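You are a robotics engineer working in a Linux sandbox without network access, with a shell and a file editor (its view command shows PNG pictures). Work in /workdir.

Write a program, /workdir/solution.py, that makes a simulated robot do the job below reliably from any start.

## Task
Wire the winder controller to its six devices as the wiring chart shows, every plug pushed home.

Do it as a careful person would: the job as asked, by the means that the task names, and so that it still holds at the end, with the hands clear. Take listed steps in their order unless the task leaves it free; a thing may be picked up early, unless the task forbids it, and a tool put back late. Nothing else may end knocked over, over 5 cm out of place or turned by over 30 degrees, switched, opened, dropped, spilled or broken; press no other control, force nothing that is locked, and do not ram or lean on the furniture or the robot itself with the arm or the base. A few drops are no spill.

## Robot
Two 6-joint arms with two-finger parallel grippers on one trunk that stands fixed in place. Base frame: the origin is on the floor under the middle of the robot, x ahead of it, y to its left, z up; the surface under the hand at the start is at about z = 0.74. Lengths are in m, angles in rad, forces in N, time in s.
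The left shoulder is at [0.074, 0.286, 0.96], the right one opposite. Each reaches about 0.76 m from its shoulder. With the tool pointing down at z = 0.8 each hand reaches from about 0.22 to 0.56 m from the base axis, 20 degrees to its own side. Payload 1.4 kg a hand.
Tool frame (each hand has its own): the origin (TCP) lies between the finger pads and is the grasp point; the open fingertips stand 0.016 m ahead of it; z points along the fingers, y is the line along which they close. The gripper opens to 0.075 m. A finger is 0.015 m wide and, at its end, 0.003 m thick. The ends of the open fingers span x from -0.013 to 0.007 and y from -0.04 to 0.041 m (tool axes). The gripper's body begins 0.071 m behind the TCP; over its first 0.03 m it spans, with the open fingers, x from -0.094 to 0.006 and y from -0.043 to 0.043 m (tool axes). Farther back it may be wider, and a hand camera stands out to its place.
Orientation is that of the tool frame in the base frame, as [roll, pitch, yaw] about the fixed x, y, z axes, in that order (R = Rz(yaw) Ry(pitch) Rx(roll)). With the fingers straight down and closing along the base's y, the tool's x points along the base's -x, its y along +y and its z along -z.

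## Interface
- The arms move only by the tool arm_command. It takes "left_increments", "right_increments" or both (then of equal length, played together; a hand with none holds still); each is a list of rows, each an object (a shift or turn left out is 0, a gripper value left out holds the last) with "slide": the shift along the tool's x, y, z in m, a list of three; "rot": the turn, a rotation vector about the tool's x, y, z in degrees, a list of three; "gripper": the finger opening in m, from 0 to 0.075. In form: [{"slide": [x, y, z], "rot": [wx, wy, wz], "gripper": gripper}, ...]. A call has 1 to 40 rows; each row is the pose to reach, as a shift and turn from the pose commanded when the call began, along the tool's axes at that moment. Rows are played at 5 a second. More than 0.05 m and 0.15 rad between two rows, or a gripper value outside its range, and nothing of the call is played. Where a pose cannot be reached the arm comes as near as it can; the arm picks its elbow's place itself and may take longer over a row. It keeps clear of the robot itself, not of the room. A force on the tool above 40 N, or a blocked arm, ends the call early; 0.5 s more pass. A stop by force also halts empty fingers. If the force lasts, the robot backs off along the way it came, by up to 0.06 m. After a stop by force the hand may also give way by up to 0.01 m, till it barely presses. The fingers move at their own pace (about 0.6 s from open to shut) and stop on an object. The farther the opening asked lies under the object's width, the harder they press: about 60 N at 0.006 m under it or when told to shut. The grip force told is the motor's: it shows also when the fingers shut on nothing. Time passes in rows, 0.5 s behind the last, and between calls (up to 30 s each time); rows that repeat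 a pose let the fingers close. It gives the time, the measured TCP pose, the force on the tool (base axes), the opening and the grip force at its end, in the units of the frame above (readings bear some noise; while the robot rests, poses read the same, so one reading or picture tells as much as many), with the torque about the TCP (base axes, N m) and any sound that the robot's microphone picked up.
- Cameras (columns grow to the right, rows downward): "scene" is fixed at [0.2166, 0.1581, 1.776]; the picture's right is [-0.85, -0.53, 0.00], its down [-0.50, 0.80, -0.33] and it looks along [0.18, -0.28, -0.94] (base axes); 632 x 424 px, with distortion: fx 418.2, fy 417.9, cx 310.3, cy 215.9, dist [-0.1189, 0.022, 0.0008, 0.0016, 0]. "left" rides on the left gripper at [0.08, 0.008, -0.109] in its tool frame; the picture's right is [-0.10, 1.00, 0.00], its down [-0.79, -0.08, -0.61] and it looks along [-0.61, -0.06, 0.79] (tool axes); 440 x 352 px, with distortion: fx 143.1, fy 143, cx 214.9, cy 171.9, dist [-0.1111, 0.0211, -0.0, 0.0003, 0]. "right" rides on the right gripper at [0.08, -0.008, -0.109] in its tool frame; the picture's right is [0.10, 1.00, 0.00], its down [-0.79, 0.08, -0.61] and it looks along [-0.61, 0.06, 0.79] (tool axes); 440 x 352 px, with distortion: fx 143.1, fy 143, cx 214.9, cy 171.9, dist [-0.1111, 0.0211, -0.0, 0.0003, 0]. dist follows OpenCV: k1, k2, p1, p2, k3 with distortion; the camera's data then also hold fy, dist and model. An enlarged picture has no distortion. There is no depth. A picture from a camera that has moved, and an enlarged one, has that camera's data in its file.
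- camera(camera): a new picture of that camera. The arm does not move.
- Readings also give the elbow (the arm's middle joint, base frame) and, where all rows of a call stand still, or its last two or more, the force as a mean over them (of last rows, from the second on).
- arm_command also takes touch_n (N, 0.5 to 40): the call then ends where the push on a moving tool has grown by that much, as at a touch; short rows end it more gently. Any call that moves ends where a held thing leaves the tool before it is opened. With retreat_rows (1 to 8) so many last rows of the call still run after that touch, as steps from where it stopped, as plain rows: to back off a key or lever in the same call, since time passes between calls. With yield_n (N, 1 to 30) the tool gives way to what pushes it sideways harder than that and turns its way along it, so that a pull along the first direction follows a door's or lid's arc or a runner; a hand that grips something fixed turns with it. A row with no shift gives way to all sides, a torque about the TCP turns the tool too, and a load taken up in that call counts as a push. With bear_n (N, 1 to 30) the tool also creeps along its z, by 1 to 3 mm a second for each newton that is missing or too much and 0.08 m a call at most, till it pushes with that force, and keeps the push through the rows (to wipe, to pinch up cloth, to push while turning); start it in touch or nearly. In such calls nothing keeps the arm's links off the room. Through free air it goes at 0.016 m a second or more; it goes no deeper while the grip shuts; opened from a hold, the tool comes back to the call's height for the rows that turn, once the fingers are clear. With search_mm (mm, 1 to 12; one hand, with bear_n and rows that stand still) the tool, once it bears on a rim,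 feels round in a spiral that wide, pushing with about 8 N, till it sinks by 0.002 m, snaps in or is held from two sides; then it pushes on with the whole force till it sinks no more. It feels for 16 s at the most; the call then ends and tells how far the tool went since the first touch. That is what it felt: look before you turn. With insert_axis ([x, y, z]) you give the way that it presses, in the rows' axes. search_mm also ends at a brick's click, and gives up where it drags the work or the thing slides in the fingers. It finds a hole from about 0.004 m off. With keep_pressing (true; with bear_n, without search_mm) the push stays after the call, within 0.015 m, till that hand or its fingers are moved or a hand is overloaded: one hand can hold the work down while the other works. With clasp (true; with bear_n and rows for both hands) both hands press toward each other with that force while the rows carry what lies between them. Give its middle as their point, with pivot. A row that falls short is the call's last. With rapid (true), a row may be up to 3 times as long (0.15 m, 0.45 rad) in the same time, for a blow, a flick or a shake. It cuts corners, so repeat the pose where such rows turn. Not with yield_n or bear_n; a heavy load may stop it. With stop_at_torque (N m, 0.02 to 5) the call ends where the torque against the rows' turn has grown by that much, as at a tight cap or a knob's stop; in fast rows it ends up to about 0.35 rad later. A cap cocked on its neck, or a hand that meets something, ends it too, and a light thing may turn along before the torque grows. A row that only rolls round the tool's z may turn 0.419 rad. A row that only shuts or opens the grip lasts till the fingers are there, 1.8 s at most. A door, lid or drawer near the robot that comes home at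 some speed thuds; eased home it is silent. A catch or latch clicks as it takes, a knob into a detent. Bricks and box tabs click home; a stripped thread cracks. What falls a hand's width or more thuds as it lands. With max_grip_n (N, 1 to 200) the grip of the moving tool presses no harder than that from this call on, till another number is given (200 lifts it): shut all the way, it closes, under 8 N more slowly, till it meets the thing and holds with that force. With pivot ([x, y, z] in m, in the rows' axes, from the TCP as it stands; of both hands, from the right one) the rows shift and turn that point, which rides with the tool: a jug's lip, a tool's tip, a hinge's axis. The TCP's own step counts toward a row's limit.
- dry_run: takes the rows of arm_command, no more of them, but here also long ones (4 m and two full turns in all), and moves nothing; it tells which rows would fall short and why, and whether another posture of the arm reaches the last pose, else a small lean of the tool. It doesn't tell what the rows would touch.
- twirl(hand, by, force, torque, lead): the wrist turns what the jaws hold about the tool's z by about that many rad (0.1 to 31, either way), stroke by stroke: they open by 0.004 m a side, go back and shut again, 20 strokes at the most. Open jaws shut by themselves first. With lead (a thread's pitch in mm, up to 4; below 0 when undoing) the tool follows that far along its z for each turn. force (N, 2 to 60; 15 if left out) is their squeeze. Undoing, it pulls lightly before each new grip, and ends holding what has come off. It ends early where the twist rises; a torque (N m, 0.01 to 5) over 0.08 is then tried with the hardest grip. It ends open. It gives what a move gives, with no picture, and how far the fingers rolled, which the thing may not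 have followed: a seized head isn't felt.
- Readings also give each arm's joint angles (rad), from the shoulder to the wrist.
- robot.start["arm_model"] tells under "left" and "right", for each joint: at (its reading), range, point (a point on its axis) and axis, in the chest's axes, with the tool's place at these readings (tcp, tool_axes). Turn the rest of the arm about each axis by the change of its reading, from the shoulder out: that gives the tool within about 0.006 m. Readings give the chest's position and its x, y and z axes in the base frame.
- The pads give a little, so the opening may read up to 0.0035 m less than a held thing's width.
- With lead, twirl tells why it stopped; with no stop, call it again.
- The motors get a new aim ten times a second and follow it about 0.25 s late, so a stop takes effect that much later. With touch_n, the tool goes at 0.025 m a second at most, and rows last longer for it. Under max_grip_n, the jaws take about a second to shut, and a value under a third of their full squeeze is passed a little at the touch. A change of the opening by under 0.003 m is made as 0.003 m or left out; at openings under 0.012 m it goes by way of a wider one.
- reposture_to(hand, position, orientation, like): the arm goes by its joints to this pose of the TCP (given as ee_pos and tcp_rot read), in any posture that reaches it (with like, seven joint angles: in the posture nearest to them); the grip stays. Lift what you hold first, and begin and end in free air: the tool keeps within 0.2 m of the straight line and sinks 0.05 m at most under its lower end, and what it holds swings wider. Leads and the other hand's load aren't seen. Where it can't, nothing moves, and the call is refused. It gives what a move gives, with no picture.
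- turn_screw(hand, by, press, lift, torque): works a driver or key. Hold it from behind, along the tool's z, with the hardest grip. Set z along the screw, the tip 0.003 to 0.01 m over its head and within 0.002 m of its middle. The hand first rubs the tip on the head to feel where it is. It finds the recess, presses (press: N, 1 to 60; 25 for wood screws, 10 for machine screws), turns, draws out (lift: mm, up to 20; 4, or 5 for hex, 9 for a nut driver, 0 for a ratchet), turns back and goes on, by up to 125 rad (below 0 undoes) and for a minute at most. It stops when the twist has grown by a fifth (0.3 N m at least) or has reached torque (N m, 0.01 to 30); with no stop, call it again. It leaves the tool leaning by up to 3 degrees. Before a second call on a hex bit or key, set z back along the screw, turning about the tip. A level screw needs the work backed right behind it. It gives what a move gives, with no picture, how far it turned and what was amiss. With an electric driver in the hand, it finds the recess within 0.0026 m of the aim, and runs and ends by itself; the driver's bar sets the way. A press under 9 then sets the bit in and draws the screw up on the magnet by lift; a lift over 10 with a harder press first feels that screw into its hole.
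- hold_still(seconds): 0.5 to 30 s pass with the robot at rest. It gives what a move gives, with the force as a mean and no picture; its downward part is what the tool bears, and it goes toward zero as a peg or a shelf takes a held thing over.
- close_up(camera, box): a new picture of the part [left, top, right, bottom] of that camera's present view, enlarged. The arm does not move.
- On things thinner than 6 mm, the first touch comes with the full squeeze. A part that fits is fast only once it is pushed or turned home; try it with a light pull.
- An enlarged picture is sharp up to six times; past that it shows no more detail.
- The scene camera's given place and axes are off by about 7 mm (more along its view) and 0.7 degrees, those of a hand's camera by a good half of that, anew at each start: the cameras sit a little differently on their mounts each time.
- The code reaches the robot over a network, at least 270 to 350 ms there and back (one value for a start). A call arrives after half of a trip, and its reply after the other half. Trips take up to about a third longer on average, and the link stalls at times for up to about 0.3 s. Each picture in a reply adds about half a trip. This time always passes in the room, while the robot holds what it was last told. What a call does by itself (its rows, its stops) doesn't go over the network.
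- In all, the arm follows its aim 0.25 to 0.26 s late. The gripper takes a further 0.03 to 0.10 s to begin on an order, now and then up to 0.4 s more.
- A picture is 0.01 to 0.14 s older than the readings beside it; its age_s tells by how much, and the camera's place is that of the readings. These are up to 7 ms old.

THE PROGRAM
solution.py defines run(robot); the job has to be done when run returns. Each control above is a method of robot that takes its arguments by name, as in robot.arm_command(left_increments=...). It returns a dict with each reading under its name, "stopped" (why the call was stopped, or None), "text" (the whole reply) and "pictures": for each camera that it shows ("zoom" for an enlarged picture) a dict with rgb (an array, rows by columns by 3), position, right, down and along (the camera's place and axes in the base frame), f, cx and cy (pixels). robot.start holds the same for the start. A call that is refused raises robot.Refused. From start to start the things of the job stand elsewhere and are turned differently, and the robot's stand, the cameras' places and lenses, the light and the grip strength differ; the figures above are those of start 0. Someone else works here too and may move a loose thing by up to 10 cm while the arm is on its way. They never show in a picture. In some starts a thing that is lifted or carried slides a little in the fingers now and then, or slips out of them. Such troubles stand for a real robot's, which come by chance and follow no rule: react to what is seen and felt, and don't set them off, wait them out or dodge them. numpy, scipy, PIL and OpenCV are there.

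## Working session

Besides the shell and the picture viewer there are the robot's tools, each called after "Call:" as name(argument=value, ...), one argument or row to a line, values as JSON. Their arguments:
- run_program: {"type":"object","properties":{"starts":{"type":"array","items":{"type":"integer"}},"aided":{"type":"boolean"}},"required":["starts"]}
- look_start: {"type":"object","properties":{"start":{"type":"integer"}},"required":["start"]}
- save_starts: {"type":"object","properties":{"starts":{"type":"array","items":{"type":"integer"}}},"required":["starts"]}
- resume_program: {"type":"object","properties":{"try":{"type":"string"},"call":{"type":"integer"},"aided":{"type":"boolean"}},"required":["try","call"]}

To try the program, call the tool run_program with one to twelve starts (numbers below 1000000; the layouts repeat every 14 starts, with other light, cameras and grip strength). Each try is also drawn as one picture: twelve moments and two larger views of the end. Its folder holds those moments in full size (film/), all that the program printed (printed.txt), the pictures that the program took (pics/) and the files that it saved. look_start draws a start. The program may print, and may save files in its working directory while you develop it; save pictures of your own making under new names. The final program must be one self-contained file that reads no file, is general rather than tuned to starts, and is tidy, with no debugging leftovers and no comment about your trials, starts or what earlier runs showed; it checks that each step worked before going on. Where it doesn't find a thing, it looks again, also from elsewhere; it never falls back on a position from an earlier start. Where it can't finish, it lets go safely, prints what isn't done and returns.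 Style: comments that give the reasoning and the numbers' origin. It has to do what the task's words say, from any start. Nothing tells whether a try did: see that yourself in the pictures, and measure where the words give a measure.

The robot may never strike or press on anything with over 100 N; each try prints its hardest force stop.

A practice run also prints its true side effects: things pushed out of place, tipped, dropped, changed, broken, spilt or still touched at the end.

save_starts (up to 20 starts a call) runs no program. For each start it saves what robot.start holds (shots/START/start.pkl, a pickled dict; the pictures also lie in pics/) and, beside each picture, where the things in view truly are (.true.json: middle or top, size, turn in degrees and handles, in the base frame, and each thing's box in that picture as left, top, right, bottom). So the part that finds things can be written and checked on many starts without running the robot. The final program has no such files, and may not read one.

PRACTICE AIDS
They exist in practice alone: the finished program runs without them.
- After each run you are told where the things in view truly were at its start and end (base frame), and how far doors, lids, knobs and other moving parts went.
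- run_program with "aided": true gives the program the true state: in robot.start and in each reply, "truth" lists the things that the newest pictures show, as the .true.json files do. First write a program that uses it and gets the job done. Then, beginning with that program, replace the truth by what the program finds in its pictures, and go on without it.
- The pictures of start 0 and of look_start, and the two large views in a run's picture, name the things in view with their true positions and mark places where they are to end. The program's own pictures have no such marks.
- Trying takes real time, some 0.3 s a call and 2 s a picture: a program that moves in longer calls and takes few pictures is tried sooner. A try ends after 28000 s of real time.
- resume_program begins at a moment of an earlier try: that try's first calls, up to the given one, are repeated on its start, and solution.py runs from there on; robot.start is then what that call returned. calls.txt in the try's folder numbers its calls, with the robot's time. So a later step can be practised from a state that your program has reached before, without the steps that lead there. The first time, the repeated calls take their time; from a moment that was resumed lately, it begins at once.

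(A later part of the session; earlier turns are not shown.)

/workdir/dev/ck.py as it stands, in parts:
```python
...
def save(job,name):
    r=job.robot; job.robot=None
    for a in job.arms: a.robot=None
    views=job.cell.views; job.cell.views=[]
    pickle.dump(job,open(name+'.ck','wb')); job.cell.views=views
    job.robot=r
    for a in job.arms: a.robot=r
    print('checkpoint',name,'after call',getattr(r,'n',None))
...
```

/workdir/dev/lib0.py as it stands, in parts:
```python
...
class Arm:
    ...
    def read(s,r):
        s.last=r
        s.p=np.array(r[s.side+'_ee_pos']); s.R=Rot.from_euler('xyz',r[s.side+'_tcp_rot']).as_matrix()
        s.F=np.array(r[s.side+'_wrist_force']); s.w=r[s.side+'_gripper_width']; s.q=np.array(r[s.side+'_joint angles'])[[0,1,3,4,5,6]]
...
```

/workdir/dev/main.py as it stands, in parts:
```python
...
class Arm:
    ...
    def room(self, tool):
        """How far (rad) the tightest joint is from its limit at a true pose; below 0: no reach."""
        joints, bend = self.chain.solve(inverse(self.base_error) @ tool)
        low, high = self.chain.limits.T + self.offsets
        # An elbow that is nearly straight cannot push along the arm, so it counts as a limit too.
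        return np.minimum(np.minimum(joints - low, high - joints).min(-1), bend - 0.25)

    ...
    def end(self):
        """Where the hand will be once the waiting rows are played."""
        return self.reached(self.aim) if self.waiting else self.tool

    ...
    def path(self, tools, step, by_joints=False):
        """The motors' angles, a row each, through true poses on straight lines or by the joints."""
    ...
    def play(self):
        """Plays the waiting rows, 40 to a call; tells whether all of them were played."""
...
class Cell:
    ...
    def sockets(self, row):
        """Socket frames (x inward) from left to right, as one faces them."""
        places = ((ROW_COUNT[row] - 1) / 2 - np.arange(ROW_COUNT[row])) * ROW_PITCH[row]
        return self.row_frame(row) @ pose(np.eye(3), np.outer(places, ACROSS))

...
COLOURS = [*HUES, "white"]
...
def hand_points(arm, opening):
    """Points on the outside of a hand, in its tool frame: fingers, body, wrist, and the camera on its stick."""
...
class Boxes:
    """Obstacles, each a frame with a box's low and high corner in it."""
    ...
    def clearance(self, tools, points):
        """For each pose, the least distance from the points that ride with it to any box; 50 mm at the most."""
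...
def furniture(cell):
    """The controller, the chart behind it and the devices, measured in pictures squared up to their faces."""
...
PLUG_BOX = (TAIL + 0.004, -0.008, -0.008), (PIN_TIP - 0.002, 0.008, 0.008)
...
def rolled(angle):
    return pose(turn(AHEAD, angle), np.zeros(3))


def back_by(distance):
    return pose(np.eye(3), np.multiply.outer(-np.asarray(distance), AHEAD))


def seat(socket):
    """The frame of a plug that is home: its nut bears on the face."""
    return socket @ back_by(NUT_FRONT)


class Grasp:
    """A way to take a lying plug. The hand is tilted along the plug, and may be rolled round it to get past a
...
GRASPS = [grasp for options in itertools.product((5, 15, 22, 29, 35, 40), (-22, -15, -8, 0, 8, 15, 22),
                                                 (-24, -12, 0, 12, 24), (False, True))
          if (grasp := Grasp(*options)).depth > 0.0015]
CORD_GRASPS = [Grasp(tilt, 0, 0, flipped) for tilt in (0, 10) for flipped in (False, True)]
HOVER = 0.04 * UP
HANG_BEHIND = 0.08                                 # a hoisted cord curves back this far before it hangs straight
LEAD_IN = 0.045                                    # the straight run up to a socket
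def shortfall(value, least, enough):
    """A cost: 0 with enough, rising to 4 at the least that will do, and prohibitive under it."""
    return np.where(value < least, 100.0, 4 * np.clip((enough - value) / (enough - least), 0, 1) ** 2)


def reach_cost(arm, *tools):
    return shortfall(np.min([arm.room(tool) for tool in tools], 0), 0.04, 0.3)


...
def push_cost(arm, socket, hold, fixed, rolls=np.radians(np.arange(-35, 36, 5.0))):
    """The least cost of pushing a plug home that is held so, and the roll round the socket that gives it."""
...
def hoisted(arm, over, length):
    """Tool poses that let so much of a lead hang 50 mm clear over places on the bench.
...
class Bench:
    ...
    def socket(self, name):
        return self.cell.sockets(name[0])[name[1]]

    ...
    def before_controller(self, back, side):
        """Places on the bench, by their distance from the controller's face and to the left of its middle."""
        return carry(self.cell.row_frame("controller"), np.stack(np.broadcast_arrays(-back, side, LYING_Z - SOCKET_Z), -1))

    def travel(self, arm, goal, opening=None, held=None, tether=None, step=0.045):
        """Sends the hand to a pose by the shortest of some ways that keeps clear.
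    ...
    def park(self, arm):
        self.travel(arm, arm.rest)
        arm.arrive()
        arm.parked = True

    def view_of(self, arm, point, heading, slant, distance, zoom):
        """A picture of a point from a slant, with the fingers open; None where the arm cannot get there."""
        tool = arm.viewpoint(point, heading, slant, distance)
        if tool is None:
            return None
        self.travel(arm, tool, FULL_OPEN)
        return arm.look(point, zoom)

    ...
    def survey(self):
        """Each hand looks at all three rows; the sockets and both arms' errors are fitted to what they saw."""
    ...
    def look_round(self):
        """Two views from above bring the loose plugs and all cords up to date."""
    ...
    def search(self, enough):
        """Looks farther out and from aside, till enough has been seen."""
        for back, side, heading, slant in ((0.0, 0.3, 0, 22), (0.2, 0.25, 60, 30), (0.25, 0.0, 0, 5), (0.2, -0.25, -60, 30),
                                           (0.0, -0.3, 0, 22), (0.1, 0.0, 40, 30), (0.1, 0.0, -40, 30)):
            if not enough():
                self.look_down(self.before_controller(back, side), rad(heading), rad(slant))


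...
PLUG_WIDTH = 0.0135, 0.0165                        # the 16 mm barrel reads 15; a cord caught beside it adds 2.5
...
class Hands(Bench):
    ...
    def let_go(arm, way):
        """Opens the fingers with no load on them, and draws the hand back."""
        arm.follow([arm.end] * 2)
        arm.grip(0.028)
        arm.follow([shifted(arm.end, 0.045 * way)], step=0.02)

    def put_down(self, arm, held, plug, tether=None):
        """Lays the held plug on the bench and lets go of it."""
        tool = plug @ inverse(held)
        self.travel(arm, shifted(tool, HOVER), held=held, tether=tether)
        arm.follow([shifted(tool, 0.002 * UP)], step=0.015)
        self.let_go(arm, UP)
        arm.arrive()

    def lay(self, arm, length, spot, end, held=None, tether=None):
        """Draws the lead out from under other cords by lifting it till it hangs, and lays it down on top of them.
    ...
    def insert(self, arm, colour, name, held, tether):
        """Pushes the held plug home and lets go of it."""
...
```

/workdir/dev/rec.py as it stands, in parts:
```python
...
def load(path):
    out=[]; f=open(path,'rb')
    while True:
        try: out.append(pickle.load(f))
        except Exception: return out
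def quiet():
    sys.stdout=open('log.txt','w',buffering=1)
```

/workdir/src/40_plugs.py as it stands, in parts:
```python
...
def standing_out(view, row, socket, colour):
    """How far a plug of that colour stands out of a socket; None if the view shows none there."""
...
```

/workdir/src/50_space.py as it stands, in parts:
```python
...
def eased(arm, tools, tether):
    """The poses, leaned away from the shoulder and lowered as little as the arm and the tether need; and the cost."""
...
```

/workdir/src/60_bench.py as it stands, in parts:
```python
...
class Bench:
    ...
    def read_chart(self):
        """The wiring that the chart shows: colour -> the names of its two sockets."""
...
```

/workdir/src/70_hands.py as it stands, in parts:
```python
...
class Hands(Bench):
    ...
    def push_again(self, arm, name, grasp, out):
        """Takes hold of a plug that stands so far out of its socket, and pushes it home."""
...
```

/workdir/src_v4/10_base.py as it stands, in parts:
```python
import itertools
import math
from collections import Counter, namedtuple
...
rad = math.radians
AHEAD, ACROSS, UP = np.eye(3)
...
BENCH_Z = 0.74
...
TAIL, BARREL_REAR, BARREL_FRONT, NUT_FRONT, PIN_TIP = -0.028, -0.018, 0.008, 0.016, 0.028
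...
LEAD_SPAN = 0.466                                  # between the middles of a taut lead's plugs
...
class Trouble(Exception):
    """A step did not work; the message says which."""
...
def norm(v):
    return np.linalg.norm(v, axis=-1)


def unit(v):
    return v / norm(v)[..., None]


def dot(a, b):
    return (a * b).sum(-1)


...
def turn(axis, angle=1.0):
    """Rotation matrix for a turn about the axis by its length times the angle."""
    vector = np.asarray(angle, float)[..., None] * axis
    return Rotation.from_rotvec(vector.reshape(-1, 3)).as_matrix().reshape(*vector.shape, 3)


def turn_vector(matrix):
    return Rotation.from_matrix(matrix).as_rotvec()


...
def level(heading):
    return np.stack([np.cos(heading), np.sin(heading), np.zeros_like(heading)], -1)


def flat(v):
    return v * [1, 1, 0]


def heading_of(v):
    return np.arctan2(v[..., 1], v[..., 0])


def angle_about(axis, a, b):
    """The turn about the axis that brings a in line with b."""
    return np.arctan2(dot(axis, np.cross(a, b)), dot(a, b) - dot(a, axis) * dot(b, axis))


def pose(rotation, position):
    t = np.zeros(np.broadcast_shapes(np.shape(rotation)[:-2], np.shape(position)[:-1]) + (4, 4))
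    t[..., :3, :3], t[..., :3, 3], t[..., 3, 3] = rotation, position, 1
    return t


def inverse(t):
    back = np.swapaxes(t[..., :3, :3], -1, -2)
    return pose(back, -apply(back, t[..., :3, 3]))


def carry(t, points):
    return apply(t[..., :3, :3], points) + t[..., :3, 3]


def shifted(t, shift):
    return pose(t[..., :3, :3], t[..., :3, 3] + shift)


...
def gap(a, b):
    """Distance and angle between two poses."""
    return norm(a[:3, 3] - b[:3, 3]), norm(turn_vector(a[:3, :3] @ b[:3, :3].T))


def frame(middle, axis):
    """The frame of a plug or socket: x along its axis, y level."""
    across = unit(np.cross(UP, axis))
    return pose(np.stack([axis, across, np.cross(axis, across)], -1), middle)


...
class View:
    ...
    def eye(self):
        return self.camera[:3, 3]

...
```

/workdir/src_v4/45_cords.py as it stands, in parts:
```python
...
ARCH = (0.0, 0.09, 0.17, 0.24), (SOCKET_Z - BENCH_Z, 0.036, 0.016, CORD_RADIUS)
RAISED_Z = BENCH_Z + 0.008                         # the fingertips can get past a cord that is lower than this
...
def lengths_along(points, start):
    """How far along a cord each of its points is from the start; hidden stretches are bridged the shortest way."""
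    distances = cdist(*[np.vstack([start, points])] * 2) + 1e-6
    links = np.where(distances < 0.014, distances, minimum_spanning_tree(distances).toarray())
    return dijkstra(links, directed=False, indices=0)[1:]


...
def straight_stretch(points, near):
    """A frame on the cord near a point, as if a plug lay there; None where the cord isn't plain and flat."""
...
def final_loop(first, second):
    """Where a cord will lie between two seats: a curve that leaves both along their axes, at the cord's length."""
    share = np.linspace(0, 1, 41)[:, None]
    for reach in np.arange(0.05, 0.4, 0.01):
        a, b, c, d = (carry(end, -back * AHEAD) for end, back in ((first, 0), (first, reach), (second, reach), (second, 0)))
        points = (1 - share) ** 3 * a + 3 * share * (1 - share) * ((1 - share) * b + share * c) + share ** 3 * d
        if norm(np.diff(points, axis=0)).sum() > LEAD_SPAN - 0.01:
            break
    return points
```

```bash
cd /workdir; cat > src/80_job.py <<'EOF'
# ---- Choosing what to do next ----------------------------------------------------------------
# A plug taken straight into a socket; spot is where the lead's other plug is laid, if that is loose too.
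Connection = namedtuple("Connection", "cost arm colour name plug grasp spot")
# A lead held at a plug or a stretch of cord and laid down anew, so that one of its plugs lands as given.
Relaying = namedtuple("Relaying", "cost arm colour hold grasp at_plug length landing end tether")
PLAIN_GRASP = Grasp(35, 0, 0, False)
TURNED_ROUND = pose(turn(UP, math.pi), np.zeros(3))
RELAYING_COST = 24                                 # a grasp that costs more than this is the worse choice


def cheapest(steps):
    return min((step for step in steps if step.cost < 50), key=lambda step: step.cost, default=None)


def distance_to(points, others):
    """For each point, how far off the nearest of the others is, as seen from above."""
    return cdist(points[:, :2], others[:, :2]).min(1, initial=1.0)


class Planner(Hands):
    """Weighs the ways to go on. A cost of 4 is a tight fit in one respect; from 50 on a way is out of the question."""

    def __init__(self, robot):
        super().__init__(robot)
        self.wiring = {}                           # colour -> the names of its two sockets
        self.pushes = {}                           # (side, socket name) -> the cost of pushing, for each grasp
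        self.misses = []                           # the tool's poses in picks that failed
        self.setbacks = Counter()                  # colour -> steps that did not seat a plug

    def empty(self, colour):
        return [name for name in self.wiring[colour] if name not in self.seated]

    def homes(self, colour):
        return [seat(self.socket(name)) for name in self.wiring[colour]]

    def push_costs(self, arm, name):
        if (arm.side, name) not in self.pushes:
            others = [(seat(self.socket(other)), *PLUG_BOX) for names in self.wiring.values() for other in names if other != name]
            fixed = Boxes([TRUNK, *furniture(self.cell), *others])
            # Tilted by 35 degrees the hand is clear of the face, and its camera still of the bench.
            by_tilt = {grasp.tilt: push_cost(arm, self.socket(name), grasp.hold, fixed)[0] + abs(grasp.tilt - PLAIN_GRASP.tilt) / rad(15)
                       for grasp in GRASPS if not (grasp.roll or grasp.swing or grasp.flipped)}
            self.pushes[arm.side, name] = np.array([by_tilt[grasp.tilt] + 100 * grasp.flipped for grasp in GRASPS])
        return self.pushes[arm.side, name]

    def raised(self, but=None):
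        points = np.concatenate([self.crossings, *(points for colour, points in self.cords.items() if colour != but)])
        return points[points[:, 2] > RAISED_Z]

    def take_costs(self, arm, plug, grasps):
        loose = Boxes([(other, *PLUG_BOX) for plugs in self.lying.values() for other in plugs
                       if other is not plug and gap(other, plug)[0] < 0.1])
        costs = take_costs(arm, plug, grasps, self.fixed(), loose, self.raised())
        for miss in self.misses:
            # After a miss, a grasp that has the hand's body 30 mm elsewhere gets its chance first.
            if norm(miss[:3, 3] - plug[:3, 3]) < 0.025:
                bodies = carry(plug @ [grasp.take for grasp in grasps], -0.1 * UP)
                costs += 8 + 12 * (norm(bodies - carry(miss, -0.1 * UP)) < 0.03)
        return costs

    def spots(self):
        """Places to lay a plug: between the rows of devices, and no nearer to the bench's edge than they are."""
        back, side = np.meshgrid(np.arange(0.07, 0.27, 0.015), np.arange(-0.26, 0.27, 0.02))
        return self.before_controller(back.ravel(), side.ravel())

    def landing_costs(self, colour, plugs, name):
        """How badly placed each of these plugs would be, to be taken into the named socket."""
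        middles, tools = plugs[:, :3, 3], plugs @ PLAIN_GRASP.take
        pushes = [self.push_costs(arm, name).min() for arm in self.arms]
        costs = np.min([reach_cost(arm, tools, shifted(tools, HOVER)) + push - min(pushes)
                        + shortfall(Boxes([TRUNK]).clearance(tools, hand_points(arm, 0.02)), 0.005, 0.03)
                        for arm, push in zip(self.arms, pushes)], 0)
        # A plug lands within some 30 mm of its aim, and may swing round; the hand's camera needs 0.15 m behind it.
        costs += shortfall(middles[:, 0] - TRUNK[2][0], 0.06, 0.17)
        others = [plug[:3, 3] for other in COLOURS if other != colour for plug in self.lying[other]]
        costs += 2 * np.minimum(shortfall(distance_to(middles, np.vstack([self.raised(colour), *others])), 0.02, 0.07), 10)
        costs += np.minimum(shortfall(distance_to(middles - 0.13 * plugs[:, :3, 0], self.raised(colour)), 0.0, 0.03), 4) / 2
        cords = np.concatenate([points for other, points in self.cords.items() if other != colour])
        return costs + np.minimum(shortfall(distance_to(middles, cords), 0.0, 0.025), 4) / 3

    def connection(self, colour):
        """The cheapest way to take one of a lead's plugs straight into a socket, if there is one."""
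        ways = []
        for arm, plug in itertools.product(self.arms, self.lying[colour]):
            takes = self.take_costs(arm, plug, GRASPS)
            for name in self.empty(colour):
                costs = takes + self.push_costs(arm, name)
                if costs.min() < RELAYING_COST + 4 * self.setbacks[colour]:
                    cost, spot = (0, None) if self.seats(colour) else self.best_spot(arm, colour, name)
                    # Changing hands takes time.
                    ways.append(Connection(costs.min() + cost + arm.parked, arm, colour, name, plug, GRASPS[costs.argmin()], spot))
        return min(ways, key=lambda way: way.cost, default=None)

    def best_spot(self, arm, colour, name):
        """Where a lead's other plug is to land while the first goes into the named socket, and the cost of that."""
        home, (other,) = seat(self.socket(name)), set(self.wiring[colour]) - {name}
        spots = self.spots()
        out = flat(spots - home[:3, 3])
        slack, bend = LEAD_SPAN - norm(out), np.abs(angle_about(UP, -home[:3, 0], out))
        keep = (slack > 0) & (slack < 0.25) & (bend < rad(75))
        spots, out, slack, bend = spots[keep], out[keep], slack[keep], bend[keep]
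        beyond = norm(flat(hoisted(arm, home, spots, LEAD_SPAN)[:, :3, 3] - spots)) - HANG_BEHIND
        costs = (self.landing_costs(colour, frame(spots, unit(out)), other)
                 + (slack / 0.06) ** 2 + (bend / rad(35)) ** 2 + (beyond / 0.03) ** 2)
        return min(costs.min(), 25), spots[costs.argmin()]

    def holds(self, colour):
        """Ways to get hold of a lead: (frame there, whether it is a plug's, length of lead to the plug to be laid).

        A cord's frame points toward that plug: the loose one, or of two the farther one.
        """
        points, seats = self.cords[colour], self.seats(colour)
        holds = [(plug, True, 0.0 if seats else LEAD_SPAN) for plug in self.lying[colour]]
        if len(points) > 20:
            ends = [*seats, *(plug[:3, 3] for plug in self.lying[colour]), points[norm(points - points.mean(0)).argmax()]]
            along = lengths_along(points, ends[0])
            others = np.concatenate([cord for other, cord in self.cords.items() if other != colour])
            # The fingers keep 25 mm from a plug's cone, and clear of the other cords.
            for length in np.arange(0.07, min(LEAD_SPAN, along.max()) - 0.06, 0.02):
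                stretch = straight_stretch(points, points[np.abs(along - length).argmin()])
                if stretch is not None and distance_to(stretch[None, :3, 3], others)[0] > 0.011:
                    local = carry(inverse(stretch), points)
                    near = norm(local) < 0.02
                    onward = bool(seats) or length < LEAD_SPAN / 2
                    if (local[near, 0] @ (along[near] - along[near].mean()) > 0) != onward:
                        stretch = stretch @ TURNED_ROUND
                    holds.append((stretch, False, LEAD_SPAN - length if onward else length))
        return holds

    def relaying(self, colour):
        """The cheapest way to lay a lead anew, so that one of its plugs can be taken."""
        seats, fixed, takes = self.seats(colour), self.fixed(), []
        for (hold, at_plug, length), arm in itertools.product(self.holds(colour), self.arms):
            grasps = GRASPS if at_plug else CORD_GRASPS
            costs = self.take_costs(arm, hold, grasps) + 2 * (not at_plug) + (length / 0.04 if seats else 0)
            takes.append((costs.min(), arm, hold, grasps[costs.argmin()], at_plug, length))
        spots, ways = self.spots()[::3], level(np.radians(np.arange(0, 360, 30)))
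        landings = frame(np.repeat(spots, len(ways), 0), np.tile(ways, (len(spots), 1)))
        placing = np.min([self.landing_costs(colour, landings, name) for name in self.empty(colour)], 0)
        landings, placing = landings[placing < placing.min() + 12], placing[placing < placing.min() + 12]
        steps = []
        for cost, arm, hold, grasp, at_plug, length in sorted(takes, key=lambda take: take[0])[:8]:
            ends = landings @ back_by(length) @ (TURNED_ROUND if at_plug and length else np.eye(4))
            tools = shifted(ends @ grasp.hold, HOVER)
            costs = placing + reach_cost(arm, tools, ends @ grasp.hold) + 100 * (distance_to(ends[:, :3, 3], self.spots()) > 0.04)
            tether = (seats[0], LEAD_SPAN - length - 0.02) if seats else None
            if tether:
                costs += 100 * (norm(tools[:, :3, 3] - tether[0]) > tether[1])
                # The cord is to run on toward its seat, and not to double back.
                costs += 4 * (1 - dot(landings[:, :3, 0], unit(ends[:, :3, 3] - tether[0])))
            fair = costs < 50
            if fair.any():
                costs[fair] += shortfall(fixed.clearance(tools[fair], hand_points(arm, 0.028)), 0.01, 0.03)
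                costs[fair] += eased(arm, hoisted(arm, tools[fair], landings[fair, :3, 3], length), tether)[1]
                best = costs.argmin()
                steps.append(Relaying(cost + costs[best], arm, colour, hold, grasp, at_plug, length, landings[best], ends[best], tether))
        return cheapest(steps)

    def outlooks(self, loose):
        """For each wholly loose lead, what all of them will cost to take if that one goes first.

        Each finished lead stands in the way of the later ones, with its two plugs and its arches.
        """
        unfinished = [colour for colour in COLOURS if self.empty(colour)]
        nothing, arches = Boxes([]), np.reshape([point for colour in COLOURS for point in self.cords[colour] if point[2] > RAISED_Z], (-1, 3))
        costs = {}                                 # colour -> finished lead (or None) -> the cost of each way to take it
        for colour in loose:
            costs[colour] = {other: [RELAYING_COST] for other in (None, *unfinished)}
            for arm, plug in itertools.product(self.arms, self.lying[colour]):
                pushes = np.min([self.push_costs(arm, name) for name in self.wiring[colour]], 0)
                now = take_costs(arm, plug, GRASPS, self.fixed(), nothing, arches) + pushes
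                good = np.argsort(now)[:30]
                costs[colour][None] += list(now[good])
                for other in set(unfinished) - {colour}:
                    loop, plugs = final_loop(*self.homes(other)), Boxes([(home, *PLUG_BOX) for home in self.homes(other)])
                    later = take_costs(arm, plug, [GRASPS[k] for k in good], plugs, nothing, loop[loop[:, 2] > RAISED_Z])
                    costs[colour][other] += list(later + pushes[good])

        @functools.cache
        def total(first, rest):
            cost = np.max([costs[first][other] for other in (None, *unfinished) if other != first and other not in rest], 0).min()
            # A lead that has to be laid anew is drawn out the more easily, the fewer lie over it.
            cost += 2 * (len(loose) - len(rest)) * (cost >= RELAYING_COST)
            return cost + min((total(other, rest - {other}) for other in rest), default=0)

        return {colour: total(colour, frozenset(loose) - {colour}) for colour in loose}

    def next_step(self):
        """A lead that is begun is finished first, as its loose plug would get buried; setbacks put a lead off."""
        unfinished = [colour for colour in COLOURS if self.empty(colour)]
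        outlooks = self.outlooks([colour for colour in unfinished if not self.seats(colour)])
        ranks, steps = {}, {}
        for colour in unfinished:
            steps[colour] = self.connection(colour)
            # What lies on a plug for now may be gone after another lead's turn.
            now = steps[colour].cost / 4 if steps[colour] else 10
            ranks[colour] = 5 * self.setbacks[colour] + (outlooks[colour] - min(outlooks.values()) + now if colour in outlooks else -15)
            print(f"    {colour} rank {ranks[colour]:.1f} outlook {outlooks.get(colour, 0):.1f}", (way := steps[colour]) and f"{way.cost:.1f} {way.arm.side} {way.name} {np.round(way.plug[:2, 3], 3)}")  # dbg
        for colour in sorted(unfinished, key=ranks.get):
            # Each lead has two plugs; one that has not been seen may be the better one to take.
            if steps[colour] is None and len(self.lying[colour]) < len(self.empty(colour)):
                self.search(lambda: len(self.lying[colour]) == len(self.empty(colour)))
            if step := steps[colour] or self.connection(colour) or self.relaying(colour):
                return step
        return None


EOF
cat > src/90_run.py <<'EOF'
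# ---- The job -------------------------------------------------------------------------------
OUT_OF_SOCKET = 0.0022                             # half way to where a plug stands that is short of its catch
MOST_STEPS = 45                                    # twelve plugs and four looks at them make 16, if all goes well


class Job(Planner):
    def take(self, arm, colour, hold, grasp, at_plug=True):
        try:
            return (self.take_plug if at_plug else self.take_cord)(arm, colour, hold, grasp)
        except Trouble:
            self.misses.append(hold @ grasp.take)
            raise

    def relay(self, step):
        held = self.take(step.arm, step.colour, step.hold, step.grasp, step.at_plug)
        self.lying[step.colour] = []
        if step.length:
            self.lay(step.arm, step.length, step.landing[:3, 3], shifted(step.end @ step.grasp.hold, HOVER), held, step.tether)
            self.let_go(step.arm, UP)
        else:
            self.put_down(step.arm, held, step.landing, step.tether)

    def connect(self, step):
        arm, colour, home = step.arm, step.colour, seat(self.socket(step.name))
        tether = next(((place, LEAD_SPAN - 0.005) for place in self.seats(colour)), None)
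        held = self.take(arm, colour, step.plug, step.grasp)
        roll = rolled(push_cost(arm, self.socket(step.name), inverse(held), self.fixed())[1])
        try:
            if tether:
                # A long straight run leaves the cord behind its plug, and not across the next sockets.
                for distance in (0.16, 0.12, 0.08):
                    tool = shifted(home @ back_by(distance) @ roll @ inverse(held), 0.035 * UP)
                    if arm.room(tool) > 0.1 and self.fixed().clearance(tool, hand_points(arm, arm.width)) > 0.02:
                        self.travel(arm, tool, held=held, tether=tether)
                        break
            else:
                self.lying[colour] = []
                self.lay(arm, LEAD_SPAN, step.spot, shifted(home @ back_by(LEAD_IN) @ roll @ inverse(held), 0.03 * UP), held)
            self.insert(arm, colour, step.name, held, tether)
        except Trouble:
            # Next time another tilt of the hand, or the other arm, gets its chance.
            self.pushes[arm.side, step.name] += [2 + 2 * (grasp.tilt == step.grasp.tilt) for grasp in GRASPS]
            arm.play()
            if arm.width > PLUG_WIDTH[0]:
                self.set_aside(arm, colour, step.name, held, tether)
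            raise

    def set_aside(self, arm, colour, name, held, tether):
        """Lays a plug that did not go home on a free spot nearby, to be taken anew."""
        here, spots = arm.end @ held, self.spots()[::2]
        ways = level(heading_of(here[:3, 0]) + np.radians([0, 45, -45]))
        plugs = frame(np.repeat(spots, len(ways), 0), np.tile(ways, (len(spots), 1)))
        tools = plugs @ inverse(held)
        costs = (self.landing_costs(colour, plugs, name) + norm(plugs[:, :3, 3] - here[:3, 3]) / 0.04
                 + reach_cost(arm, tools, shifted(tools, HOVER))
                 + shortfall(self.fixed().clearance(tools, hand_points(arm, 0.028)), 0.005, 0.02))
        if tether:
            costs += 100 * (norm(tools[:, :3, 3] - tether[0]) > tether[1] - 0.02)
        self.put_down(arm, held, plugs[costs.argmin()], tether)

    def step(self):
        """Looks at the bench, and plugs one plug in or lays one lead anew."""
        self.look_round()
        step = self.next_step()
        if step is None:
            self.misses = []
            raise Trouble("no lead can be taken as it lies")
        print(type(step).__name__, step.colour, step.arm.side, f"cost {step.cost:.1f}", np.round(np.degrees([step.grasp.tilt, step.grasp.roll, step.grasp.swing])), step.grasp.flipped, *((step.name, np.round(step.plug[:2, 3], 3), round(math.degrees(heading_of(step.plug[:3, 0]))), "spot", step.spot) if isinstance(step, Connection) else (step.hold[:2, 3], step.at_plug, round(step.length, 3), "landing", step.landing[:2, 3], step.landing[:2, 0])), "t", max(arm.reply["time"] for arm in self.arms))  # dbg
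        self.setbacks[step.colour] += 1
        if isinstance(step, Connection):
            self.connect(step)
            self.setbacks[step.colour] = 0
            if not any(map(self.empty, COLOURS)):  # any plug may have been tugged at since it went in
                self.unsure = set(self.seated)
        else:
            self.relay(step)

    def inspect(self):
        """Looks at three sockets side by side: a plug that is missing is struck off, one that stands out is pushed again."""
        hand = min(self.arms, key=lambda arm: arm.parked).end[:3, 3]
        row, k = min(self.unsure, key=lambda name: norm(self.socket(name)[:3, 3] - hand))
        outs = {name: [] for name in self.unsure if name[0] == row and name[1] // 3 == k // 3}
        middle, views = self.socket((row, k // 3 * 3 + 1)), 0
        arm = min(self.arms, key=lambda arm: norm(arm.chain.point[0] - middle[:3, 3]))
        for swing in (0, 25, -25):                 # a doubt is settled from both sides
            view = self.view_of(arm, carry(middle, -0.01 * AHEAD), heading_of(middle[:3, 0]) + rad(swing), rad(35), 0.27, 2.6)
            views += view is not None
            DEBUG(view, "inspect") if view else None  # dbg
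            for name in outs if view else []:
                if (out := standing_out(view, row, self.socket(name), self.seated[name])) is not None:
                    outs[name].append(out)
            if all(seen and np.median(seen) < OUT_OF_SOCKET for seen in outs.values()):
                break
        print("inspect", {name: np.round(np.array(seen) * 1000, 1).tolist() for name, seen in outs.items()})  # dbg
        if not views:
            raise Trouble(f"the {row} sockets cannot be looked at")
        for name, seen in outs.items():
            if not seen:
                del self.seated[name]
            elif np.median(seen) > OUT_OF_SOCKET:
                arm = min(self.arms, key=lambda arm: self.push_costs(arm, name).min())
                grasp = GRASPS[(self.push_costs(arm, name) + [grasp.cost for grasp in GRASPS]).argmin()]
                self.pushes[arm.side, name] += [1 + 2 * (other.tilt == grasp.tilt) for other in GRASPS]
                self.push_again(arm, name, grasp, float(np.median(seen)))
                continue
            self.unsure.remove(name)

    def prepare(self):
        self.survey()
        self.wiring = self.read_chart()

    def attempt(self, action):
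        """After trouble the move that was begun is finished, and what a hand still holds is let go of."""
        try:
            action()
        except (Trouble, self.robot.Refused, ValueError, cv2.error) as trouble:
            print("Trouble:", trouble)
            traceback.print_exc(file=sys.stdout) if not isinstance(trouble, Trouble) else None  # dbg
            for arm in self.arms:
                arm.play()
                if arm.width < 0.02:
                    self.let_go(arm, UP)
                    arm.play()

    def not_done(self):
        return [f"the {colour} plug is not known to be home in {row} socket {k + 1}" for colour in self.wiring
                for row, k in self.wiring[colour] if (row, k) not in self.seated or (row, k) in self.unsure]

    def work(self):
        for _ in range(3):
            if not self.wiring:
                self.attempt(self.prepare)
        for _ in range(MOST_STEPS):
            CHECKPOINT(self)  # dbg
            if self.not_done():
                self.attempt(self.inspect if self.unsure else self.step)
        for arm in 2 * self.arms:                  # a hand that is stopped on its way gets a second chance
            self.attempt(lambda: self.park(arm))
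        print("; ".join(self.not_done()) or ("All twelve plugs are home." if self.wiring else "Nothing is wired."))


def run(robot):
    Job(robot).work()
EOF
python - <<'EOF'
def sub(f,a,b,n=1):
    s=open(f).read(); assert s.count(a)>=1,(f,a); open(f,'w').write(s.replace(a,b) if n==0 else s.replace(a,b,n))
sub('src/10_base.py','import itertools\n','import functools\nimport itertools\nimport sys, traceback  # dbg\n')
sub('src/45_cords.py','''        if norm(np.diff(points, axis=0)).sum() > LEAD_SPAN - 0.01:
            break
    return points
''','''        along = np.r_[0, norm(np.diff(points, axis=0)).cumsum()]
        if along[-1] > LEAD_SPAN - 0.01:
            break
    return flat(points) + np.outer(BENCH_Z + np.interp(np.minimum(along, along[-1] - along), *ARCH), UP)
''')
sub('src/45_cords.py','np.linspace(0, 1, 41)[:, None]','np.linspace(0, 1, 81)[:, None]')
EOF
cat > dev/build.sh <<'EOF'
#!/bin/sh
cd /workdir; python - <<'PY'
import glob
parts=[open(f).read().strip('\n') for f in sorted(glob.glob('src/*.py'))]
s='\n\n\n'.join(parts)+'\n'
open('dev/main.py','w').write(s)
open('dev/final.py','w').write(''.join(l for l in s.splitlines(True) if not l.rstrip().endswith('# dbg')))
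PY
EOF
cat > dev/devrun.py <<'EOF'
import sys
sys.path.insert(0,'/workdir/dev')
import main
from main import *
import rec,pickle,ck
np.set_printoptions(precision=4,suppress=True,linewidth=250)
_f=[None]; _n=[0]; _last=[None]
def DEBUG(v,tag,**k):
    if _f[0] is None: _f[0]=open('views.pkl','wb')
    pickle.dump((tag,v.rgb.astype(np.uint8),v.camera,getattr(v,'tool',np.eye(4)),v.f,v.centre,getattr(v,'width',0),k),_f[0]); _f[0].flush()
    if tag in ('bad grip','top','chart','inspect'): print(f'    [view {_n[0]} {tag}]')
    _n[0]+=1
def STATE(p,tag):
    arm=p.arm; P=inverse(p.socket)@arm.tool@p.held@rolled(-p.roll)
    print(f"  {tag}: tip",np.round(carry(P,PIN_TIP*AHEAD)*1000,1),"rot",np.round(np.degrees(turn_vector(P[:3,:3])),1),"F",np.round(arm.force@p.socket[:3,:3],1),arm.heard,(arm.hitch or "")[:70])
_k=[0]
def CHECKPOINT(J):
    if _last[0]==J.robot.n: return
    _last[0]=J.robot.n; ck.save(J,f's{_k[0]}'); _k[0]+=1
main.DEBUG=DEBUG; main.STATE=STATE; main.CHECKPOINT=CHECKPOINT
CH={'yellow':(0,'left',2),'orange':(1,'left',0),'purple':(2,'left',1),'white':(3,'right',0),'blue':(4,'right',1),'red':(5,'right',2)}
WIRING={c:(('controller',k),(row,j)) for c,(k,row,j) in CH.items()}
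def fresh(J):
    from collections import Counter
    for k,v in dict(cords={},wiring=WIRING,pushes={},misses=[],setbacks=Counter(),unsure=set(),crossings=np.zeros((0,3))).items():
        if not hasattr(J,k): setattr(J,k,v)
    return J
EOF
sh dev/build.sh; python -c "import ast;ast.parse(open('/workdir/dev/final.py').read())"; python -m pyflakes dev/final.py 2>&1 | head
cat > dev/t46.py <<'EOF'
from devrun import *
import time
for run,cks in (('020_start0',['s0','s7','s11','s12','s14','s16']),('020_start5',['s0','s6','s11','s18'])):
  for c in cks:
    J=fresh(ck.load(f'/workdir/runs/{run}/{c}.ck',None)); J.misses=[]; J.pushes={}; J.setbacks.clear(); J.search=lambda *a:None
    # the checkpoint's picture of the bench is from before its step: undo that step's seat
    print(run,c,J.seated.values()); t=time.time(); s=J.next_step()
    print('  ->',s and (type(s).__name__,s.colour,round(s.cost,1)),round(time.time()-t,1))
EOF
cd dev; python t46.py
```

```text
python3.13: No module named pyflakes
020_start0 s0 dict_values(['red'])
    red rank -15.0 outlook 0.0 None
    orange rank 1.6 outlook 17.4 3.3 right ('left', 0) [0.319 0.212]
    yellow rank 5.7 outlook 19.4 11.8 right ('controller', 0) [0.402 0.047]
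    blue rank 1.4 outlook 16.7 5.5 right ('right', 1) [ 0.523 -0.296]
    purple rank 6.4 outlook 21.5 6.3 right ('left', 1) [0.47  0.002]
    white rank 0.2 outlook 16.7 0.8 right ('right', 0) [0.401 0.198]
  -> ('Relaying', 'red', np.float64(4.0)) 2.0
020_start0 s7 dict_values(['red', 'white', 'white'])
    red rank -15.0 outlook 0.0 None
    orange rank 1.6 outlook 16.9 3.5 right ('left', 0) [0.322 0.214]
    yellow rank 6.2 outlook 19.4 11.5 right ('controller', 0) [0.395 0.053]
    blue rank 0.6 outlook 16.1 2.4 right ('right', 1) [ 0.515 -0.286]
    purple rank 4.6 outlook 18.9 7.4 right ('left', 1) [0.508 0.013]
  -> ('Relaying', 'red', np.float64(4.0)) 1.7
020_start0 s11 dict_values(['red', 'white', 'white', 'blue', 'blue', 'red'])
    orange rank 4.0 outlook 10.1 6.7 right ('left', 0) [0.318 0.212]
    yellow rank 3.0 outlook 7.8 11.8 right ('controller', 0) [0.395 0.052]
    purple rank 13.6 outlook 18.8 10.2 right ('left', 1) [ 0.505 -0.004]
  -> ('Connection', 'yellow', np.float64(11.8)) 0.8
020_start0 s12 dict_values(['red', 'white', 'white', 'blue', 'blue', 'red', 'orange'])
    orange rank -15.0 outlook 0.0 None
    yellow rank 2.9 outlook 7.3 11.5 right ('controller', 0) [0.397 0.054]
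    purple rank 13.1 outlook 17.7 11.0 right ('left', 1) [ 0.505 -0.004]
  -> ('Relaying', 'orange', np.float64(4.4)) 1.1
020_start0 s14 dict_values(['red', 'white', 'white', 'blue', 'blue', 'red', 'orange'])
    orange rank -15.0 outlook 0.0 15.7 left ('controller', 1) [ 0.319 -0.098]
    yellow rank 2.9 outlook 7.1 11.5 right ('controller', 0) [0.398 0.055]
    purple rank 12.2 outlook 16.6 11.0 right ('left', 1) [ 0.504 -0.005]
  -> ('Connection', 'orange', np.float64(15.7)) 0.9
020_start0 s16 dict_values(['red', 'white', 'white', 'blue', 'blue', 'red', 'orange', 'yellow'])
    orange rank -15.0 outlook 0.0 None
    yellow rank -15.0 outlook 0.0 None
    purple rank 3.1 outlook 3.6 12.3 right ('left', 1) [ 0.507 -0.004]
  -> ('Relaying', 'yellow', np.float64(7.7)) 0.9
020_start5 s0 dict_values(['red'])
    red rank -15.0 outlook 0.0 None
    orange rank 1.1 outlook 13.4 4.4 right ('left', 0) [0.274 0.252]
    yellow rank 2.8 outlook 15.2 4.3 left ('left', 2) [ 0.346 -0.256]
    blue rank 1.4 outlook 13.4 5.5 right ('right', 1) [ 0.445 -0.268]
    purple rank 2.0 outlook 13.4 7.8 right ('left', 1) [0.438 0.109]
    white rank 3.2 outlook 16.2 1.7 right ('right', 0) [0.415 0.215]
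  -> ('Relaying', 'red', np.float64(4.4)) 2.0
020_start5 s6 dict_values(['red', 'yellow', 'yellow'])
    red rank -15.0 outlook 0.0 None
    orange rank 1.9 outlook 11.8 3.6 left ('left', 0) [ 0.292 -0.22 ]
    blue rank 3.5 outlook 10.8 13.9 right ('right', 1) [ 0.44  -0.267]
    purple rank 2.2 outlook 10.8 8.7 right ('left', 1) [ 0.497 -0.348]
    white rank 14.1 outlook 24.4 2.0 right ('right', 0) [0.294 0.123]
  -> ('Relaying', 'red', np.float64(1.2)) 1.5
020_start5 s11 dict_values(['red', 'yellow', 'yellow', 'orange', 'white', 'white'])
    red rank -15.0 outlook 0.0 11.1 right ('controller', 5) [0.239 0.042]
    orange rank -15.0 outlook 0.0 2.1 right ('controller', 1) [ 0.365 -0.079]
    blue rank 3.8 outlook 20.2 15.3 right ('right', 1) [0.517 0.204]
    purple rank 3.3 outlook 20.2 13.0 right ('left', 1) [ 0.497 -0.348]
  -> ('Connection', 'red', np.float64(11.1)) 0.7
020_start5 s18 dict_values(['red', 'yellow', 'yellow', 'orange', 'white', 'white', 'orange', 'purple', 'purple'])
    red rank -15.0 outlook 0.0 None
    blue rank 3.9 outlook 10.8 15.8 right ('right', 1) [0.518 0.204]
  -> ('Relaying', 'red', np.float64(3.3)) 0.8
```

```bash
cd /workdir; cat > dev/full.py <<'EOF'
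import sys
sys.path.insert(0,'/workdir/dev')
from devrun import *
def run(robot):
    robot=rec.Rec(robot); rec.quiet()
    J=Job(robot); J.work(); ck.save(J,'end')
    print('wiring right' if J.wiring==WIRING else ('WIRING WRONG',J.wiring))
EOF
cp dev/full.py solution.py
```

```text
(no output)
```

Call:
run_program(
  starts=[15,18],
  aided=true,
)

```text
start 15: the program ran to its end; ended at 743 s after 299 calls; force stops 0; side effects: none; picture: runs/023_start15/film.png
truly, at the start (base frame, m): orange lead middle [0.304, -0.046, 0.743]; orange plug middle [0.283, 0.187, 0.748], turned 5.0 degrees; orange plug middle [0.325, -0.279, 0.748], turned -175.0 degrees; purple lead middle [0.471, -0.259, 0.743]; purple plug middle [0.426, -0.03, 0.748], turned 11.0 degrees; purple plug middle [0.515, -0.489, 0.748], turned -169.0 degrees; yellow lead middle [0.369, -0.179, 0.743]; yellow plug middle [0.341, 0.04, 0.748], turned -13.0 degrees; yellow plug middle [0.43, -0.396, 0.748], turned -178.0 degrees; red lead middle [0.261, -0.126, 0.743]; red plug middle [0.25, 0.108, 0.748], turned 3.0 degrees; red plug middle [0.272, -0.36, 0.748], turned -177.0 degrees; blue lead middle [0.511, -0.014, 0.743]; blue plug middle [0.542, 0.218, 0.748], turned -8.0 degrees; blue plug middle [0.48, -0.246, 0.748], turned 173.0 degrees; white lead middle [0.379, -0.075, 0.744]
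truly, at the end (base frame, m): orange lead middle [0.323, 0.044, 0.761]; orange plug middle [0.285, 0.224, 0.782], turned 0.0 degrees; orange plug middle [0.504, -0.01, 0.783], turned -91.0 degrees; purple lead middle [0.36, 0.029, 0.76]; purple plug middle [0.375, 0.224, 0.782], turned 0.0 degrees; purple plug middle [0.504, -0.07, 0.782], turned -90.0 degrees; yellow lead middle [0.39, 0.092, 0.759]; yellow plug middle [0.465, 0.223, 0.781], turned -1.0 degrees; yellow plug middle [0.504, 0.05, 0.782], turned -90.0 degrees; red lead middle [0.332, -0.255, 0.76]; red plug middle [0.503, -0.25, 0.782], turned -91.0 degrees; red plug middle [0.285, -0.424, 0.782], turned -180.0 degrees; blue lead middle [0.357, -0.255, 0.76]; blue plug middle [0.504, -0.19, 0.782], turned -90.0 degrees; blue plug middle [0.375, -0.424, 0.782], turned -180.0 degrees; white lead middle [0.408, -0.234, 0.759]

start 18: the program ran to its end; ended at 751 s after 306 calls; force stops 1, the hardest at 40 N; side effects: none; picture: runs/023_start18/film.png
truly, at the start (base frame, m): orange lead middle [0.364, -0.027, 0.743]; orange plug middle [0.358, 0.207, 0.748], turned 1.0 degrees; orange plug middle [0.368, -0.261, 0.748], turned -179.0 degrees; purple lead middle [0.567, -0.045, 0.743]; purple plug middle [0.572, 0.189, 0.748], turned -1.0 degrees; yellow lead middle [0.392, -0.119, 0.743]; yellow plug middle [0.383, 0.115, 0.748], turned 2.0 degrees; yellow plug middle [0.4, -0.353, 0.748], turned -178.0 degrees; red lead middle [0.314, -0.155, 0.743]; red plug middle [0.281, 0.077, 0.748], turned 8.0 degrees; red plug middle [0.347, -0.386, 0.748], turned -172.0 degrees; blue lead middle [0.556, -0.156, 0.743]; blue plug middle [0.549, 0.076, 0.748], turned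 -1.0 degrees; blue plug middle [0.57, -0.389, 0.748], turned -177.0 degrees; white lead middle [0.444, -0.066, 0.743]; white plug middle [0.443, 0.168, 0.748], turned 0.0 degrees
truly, at the end (base frame, m): orange lead middle [0.444, 0.053, 0.761]; orange plug middle [0.335, 0.224, 0.782], turned 1.0 degrees; orange plug middle [0.553, -0.01, 0.782], turned -90.0 degrees; purple lead middle [0.425, 0.041, 0.787]; purple plug middle [0.425, 0.224, 0.782], turned -1.0 degrees; purple plug middle [0.554, -0.07, 0.782], turned 89.0 degrees; yellow lead middle [0.485, 0.061, 0.77]; yellow plug middle [0.515, 0.224, 0.782], turned -1.0 degrees; yellow plug middle [0.554, 0.05, 0.782], turned -90.0 degrees; red lead middle [0.385, -0.253, 0.76]; red plug middle [0.335, -0.424, 0.782], turned -180.0 degrees; red plug middle [0.553, -0.25, 0.783], turned -91.0 degrees; blue lead middle [0.414, -0.246, 0.757]; blue plug middle [0.553, -0.19, 0.781], turned -90.0 degrees; blue plug middle [0.425, -0.424, 0.782], turned 180.0 degrees; white lead middle [0.459, -0.233, 0.759]
```

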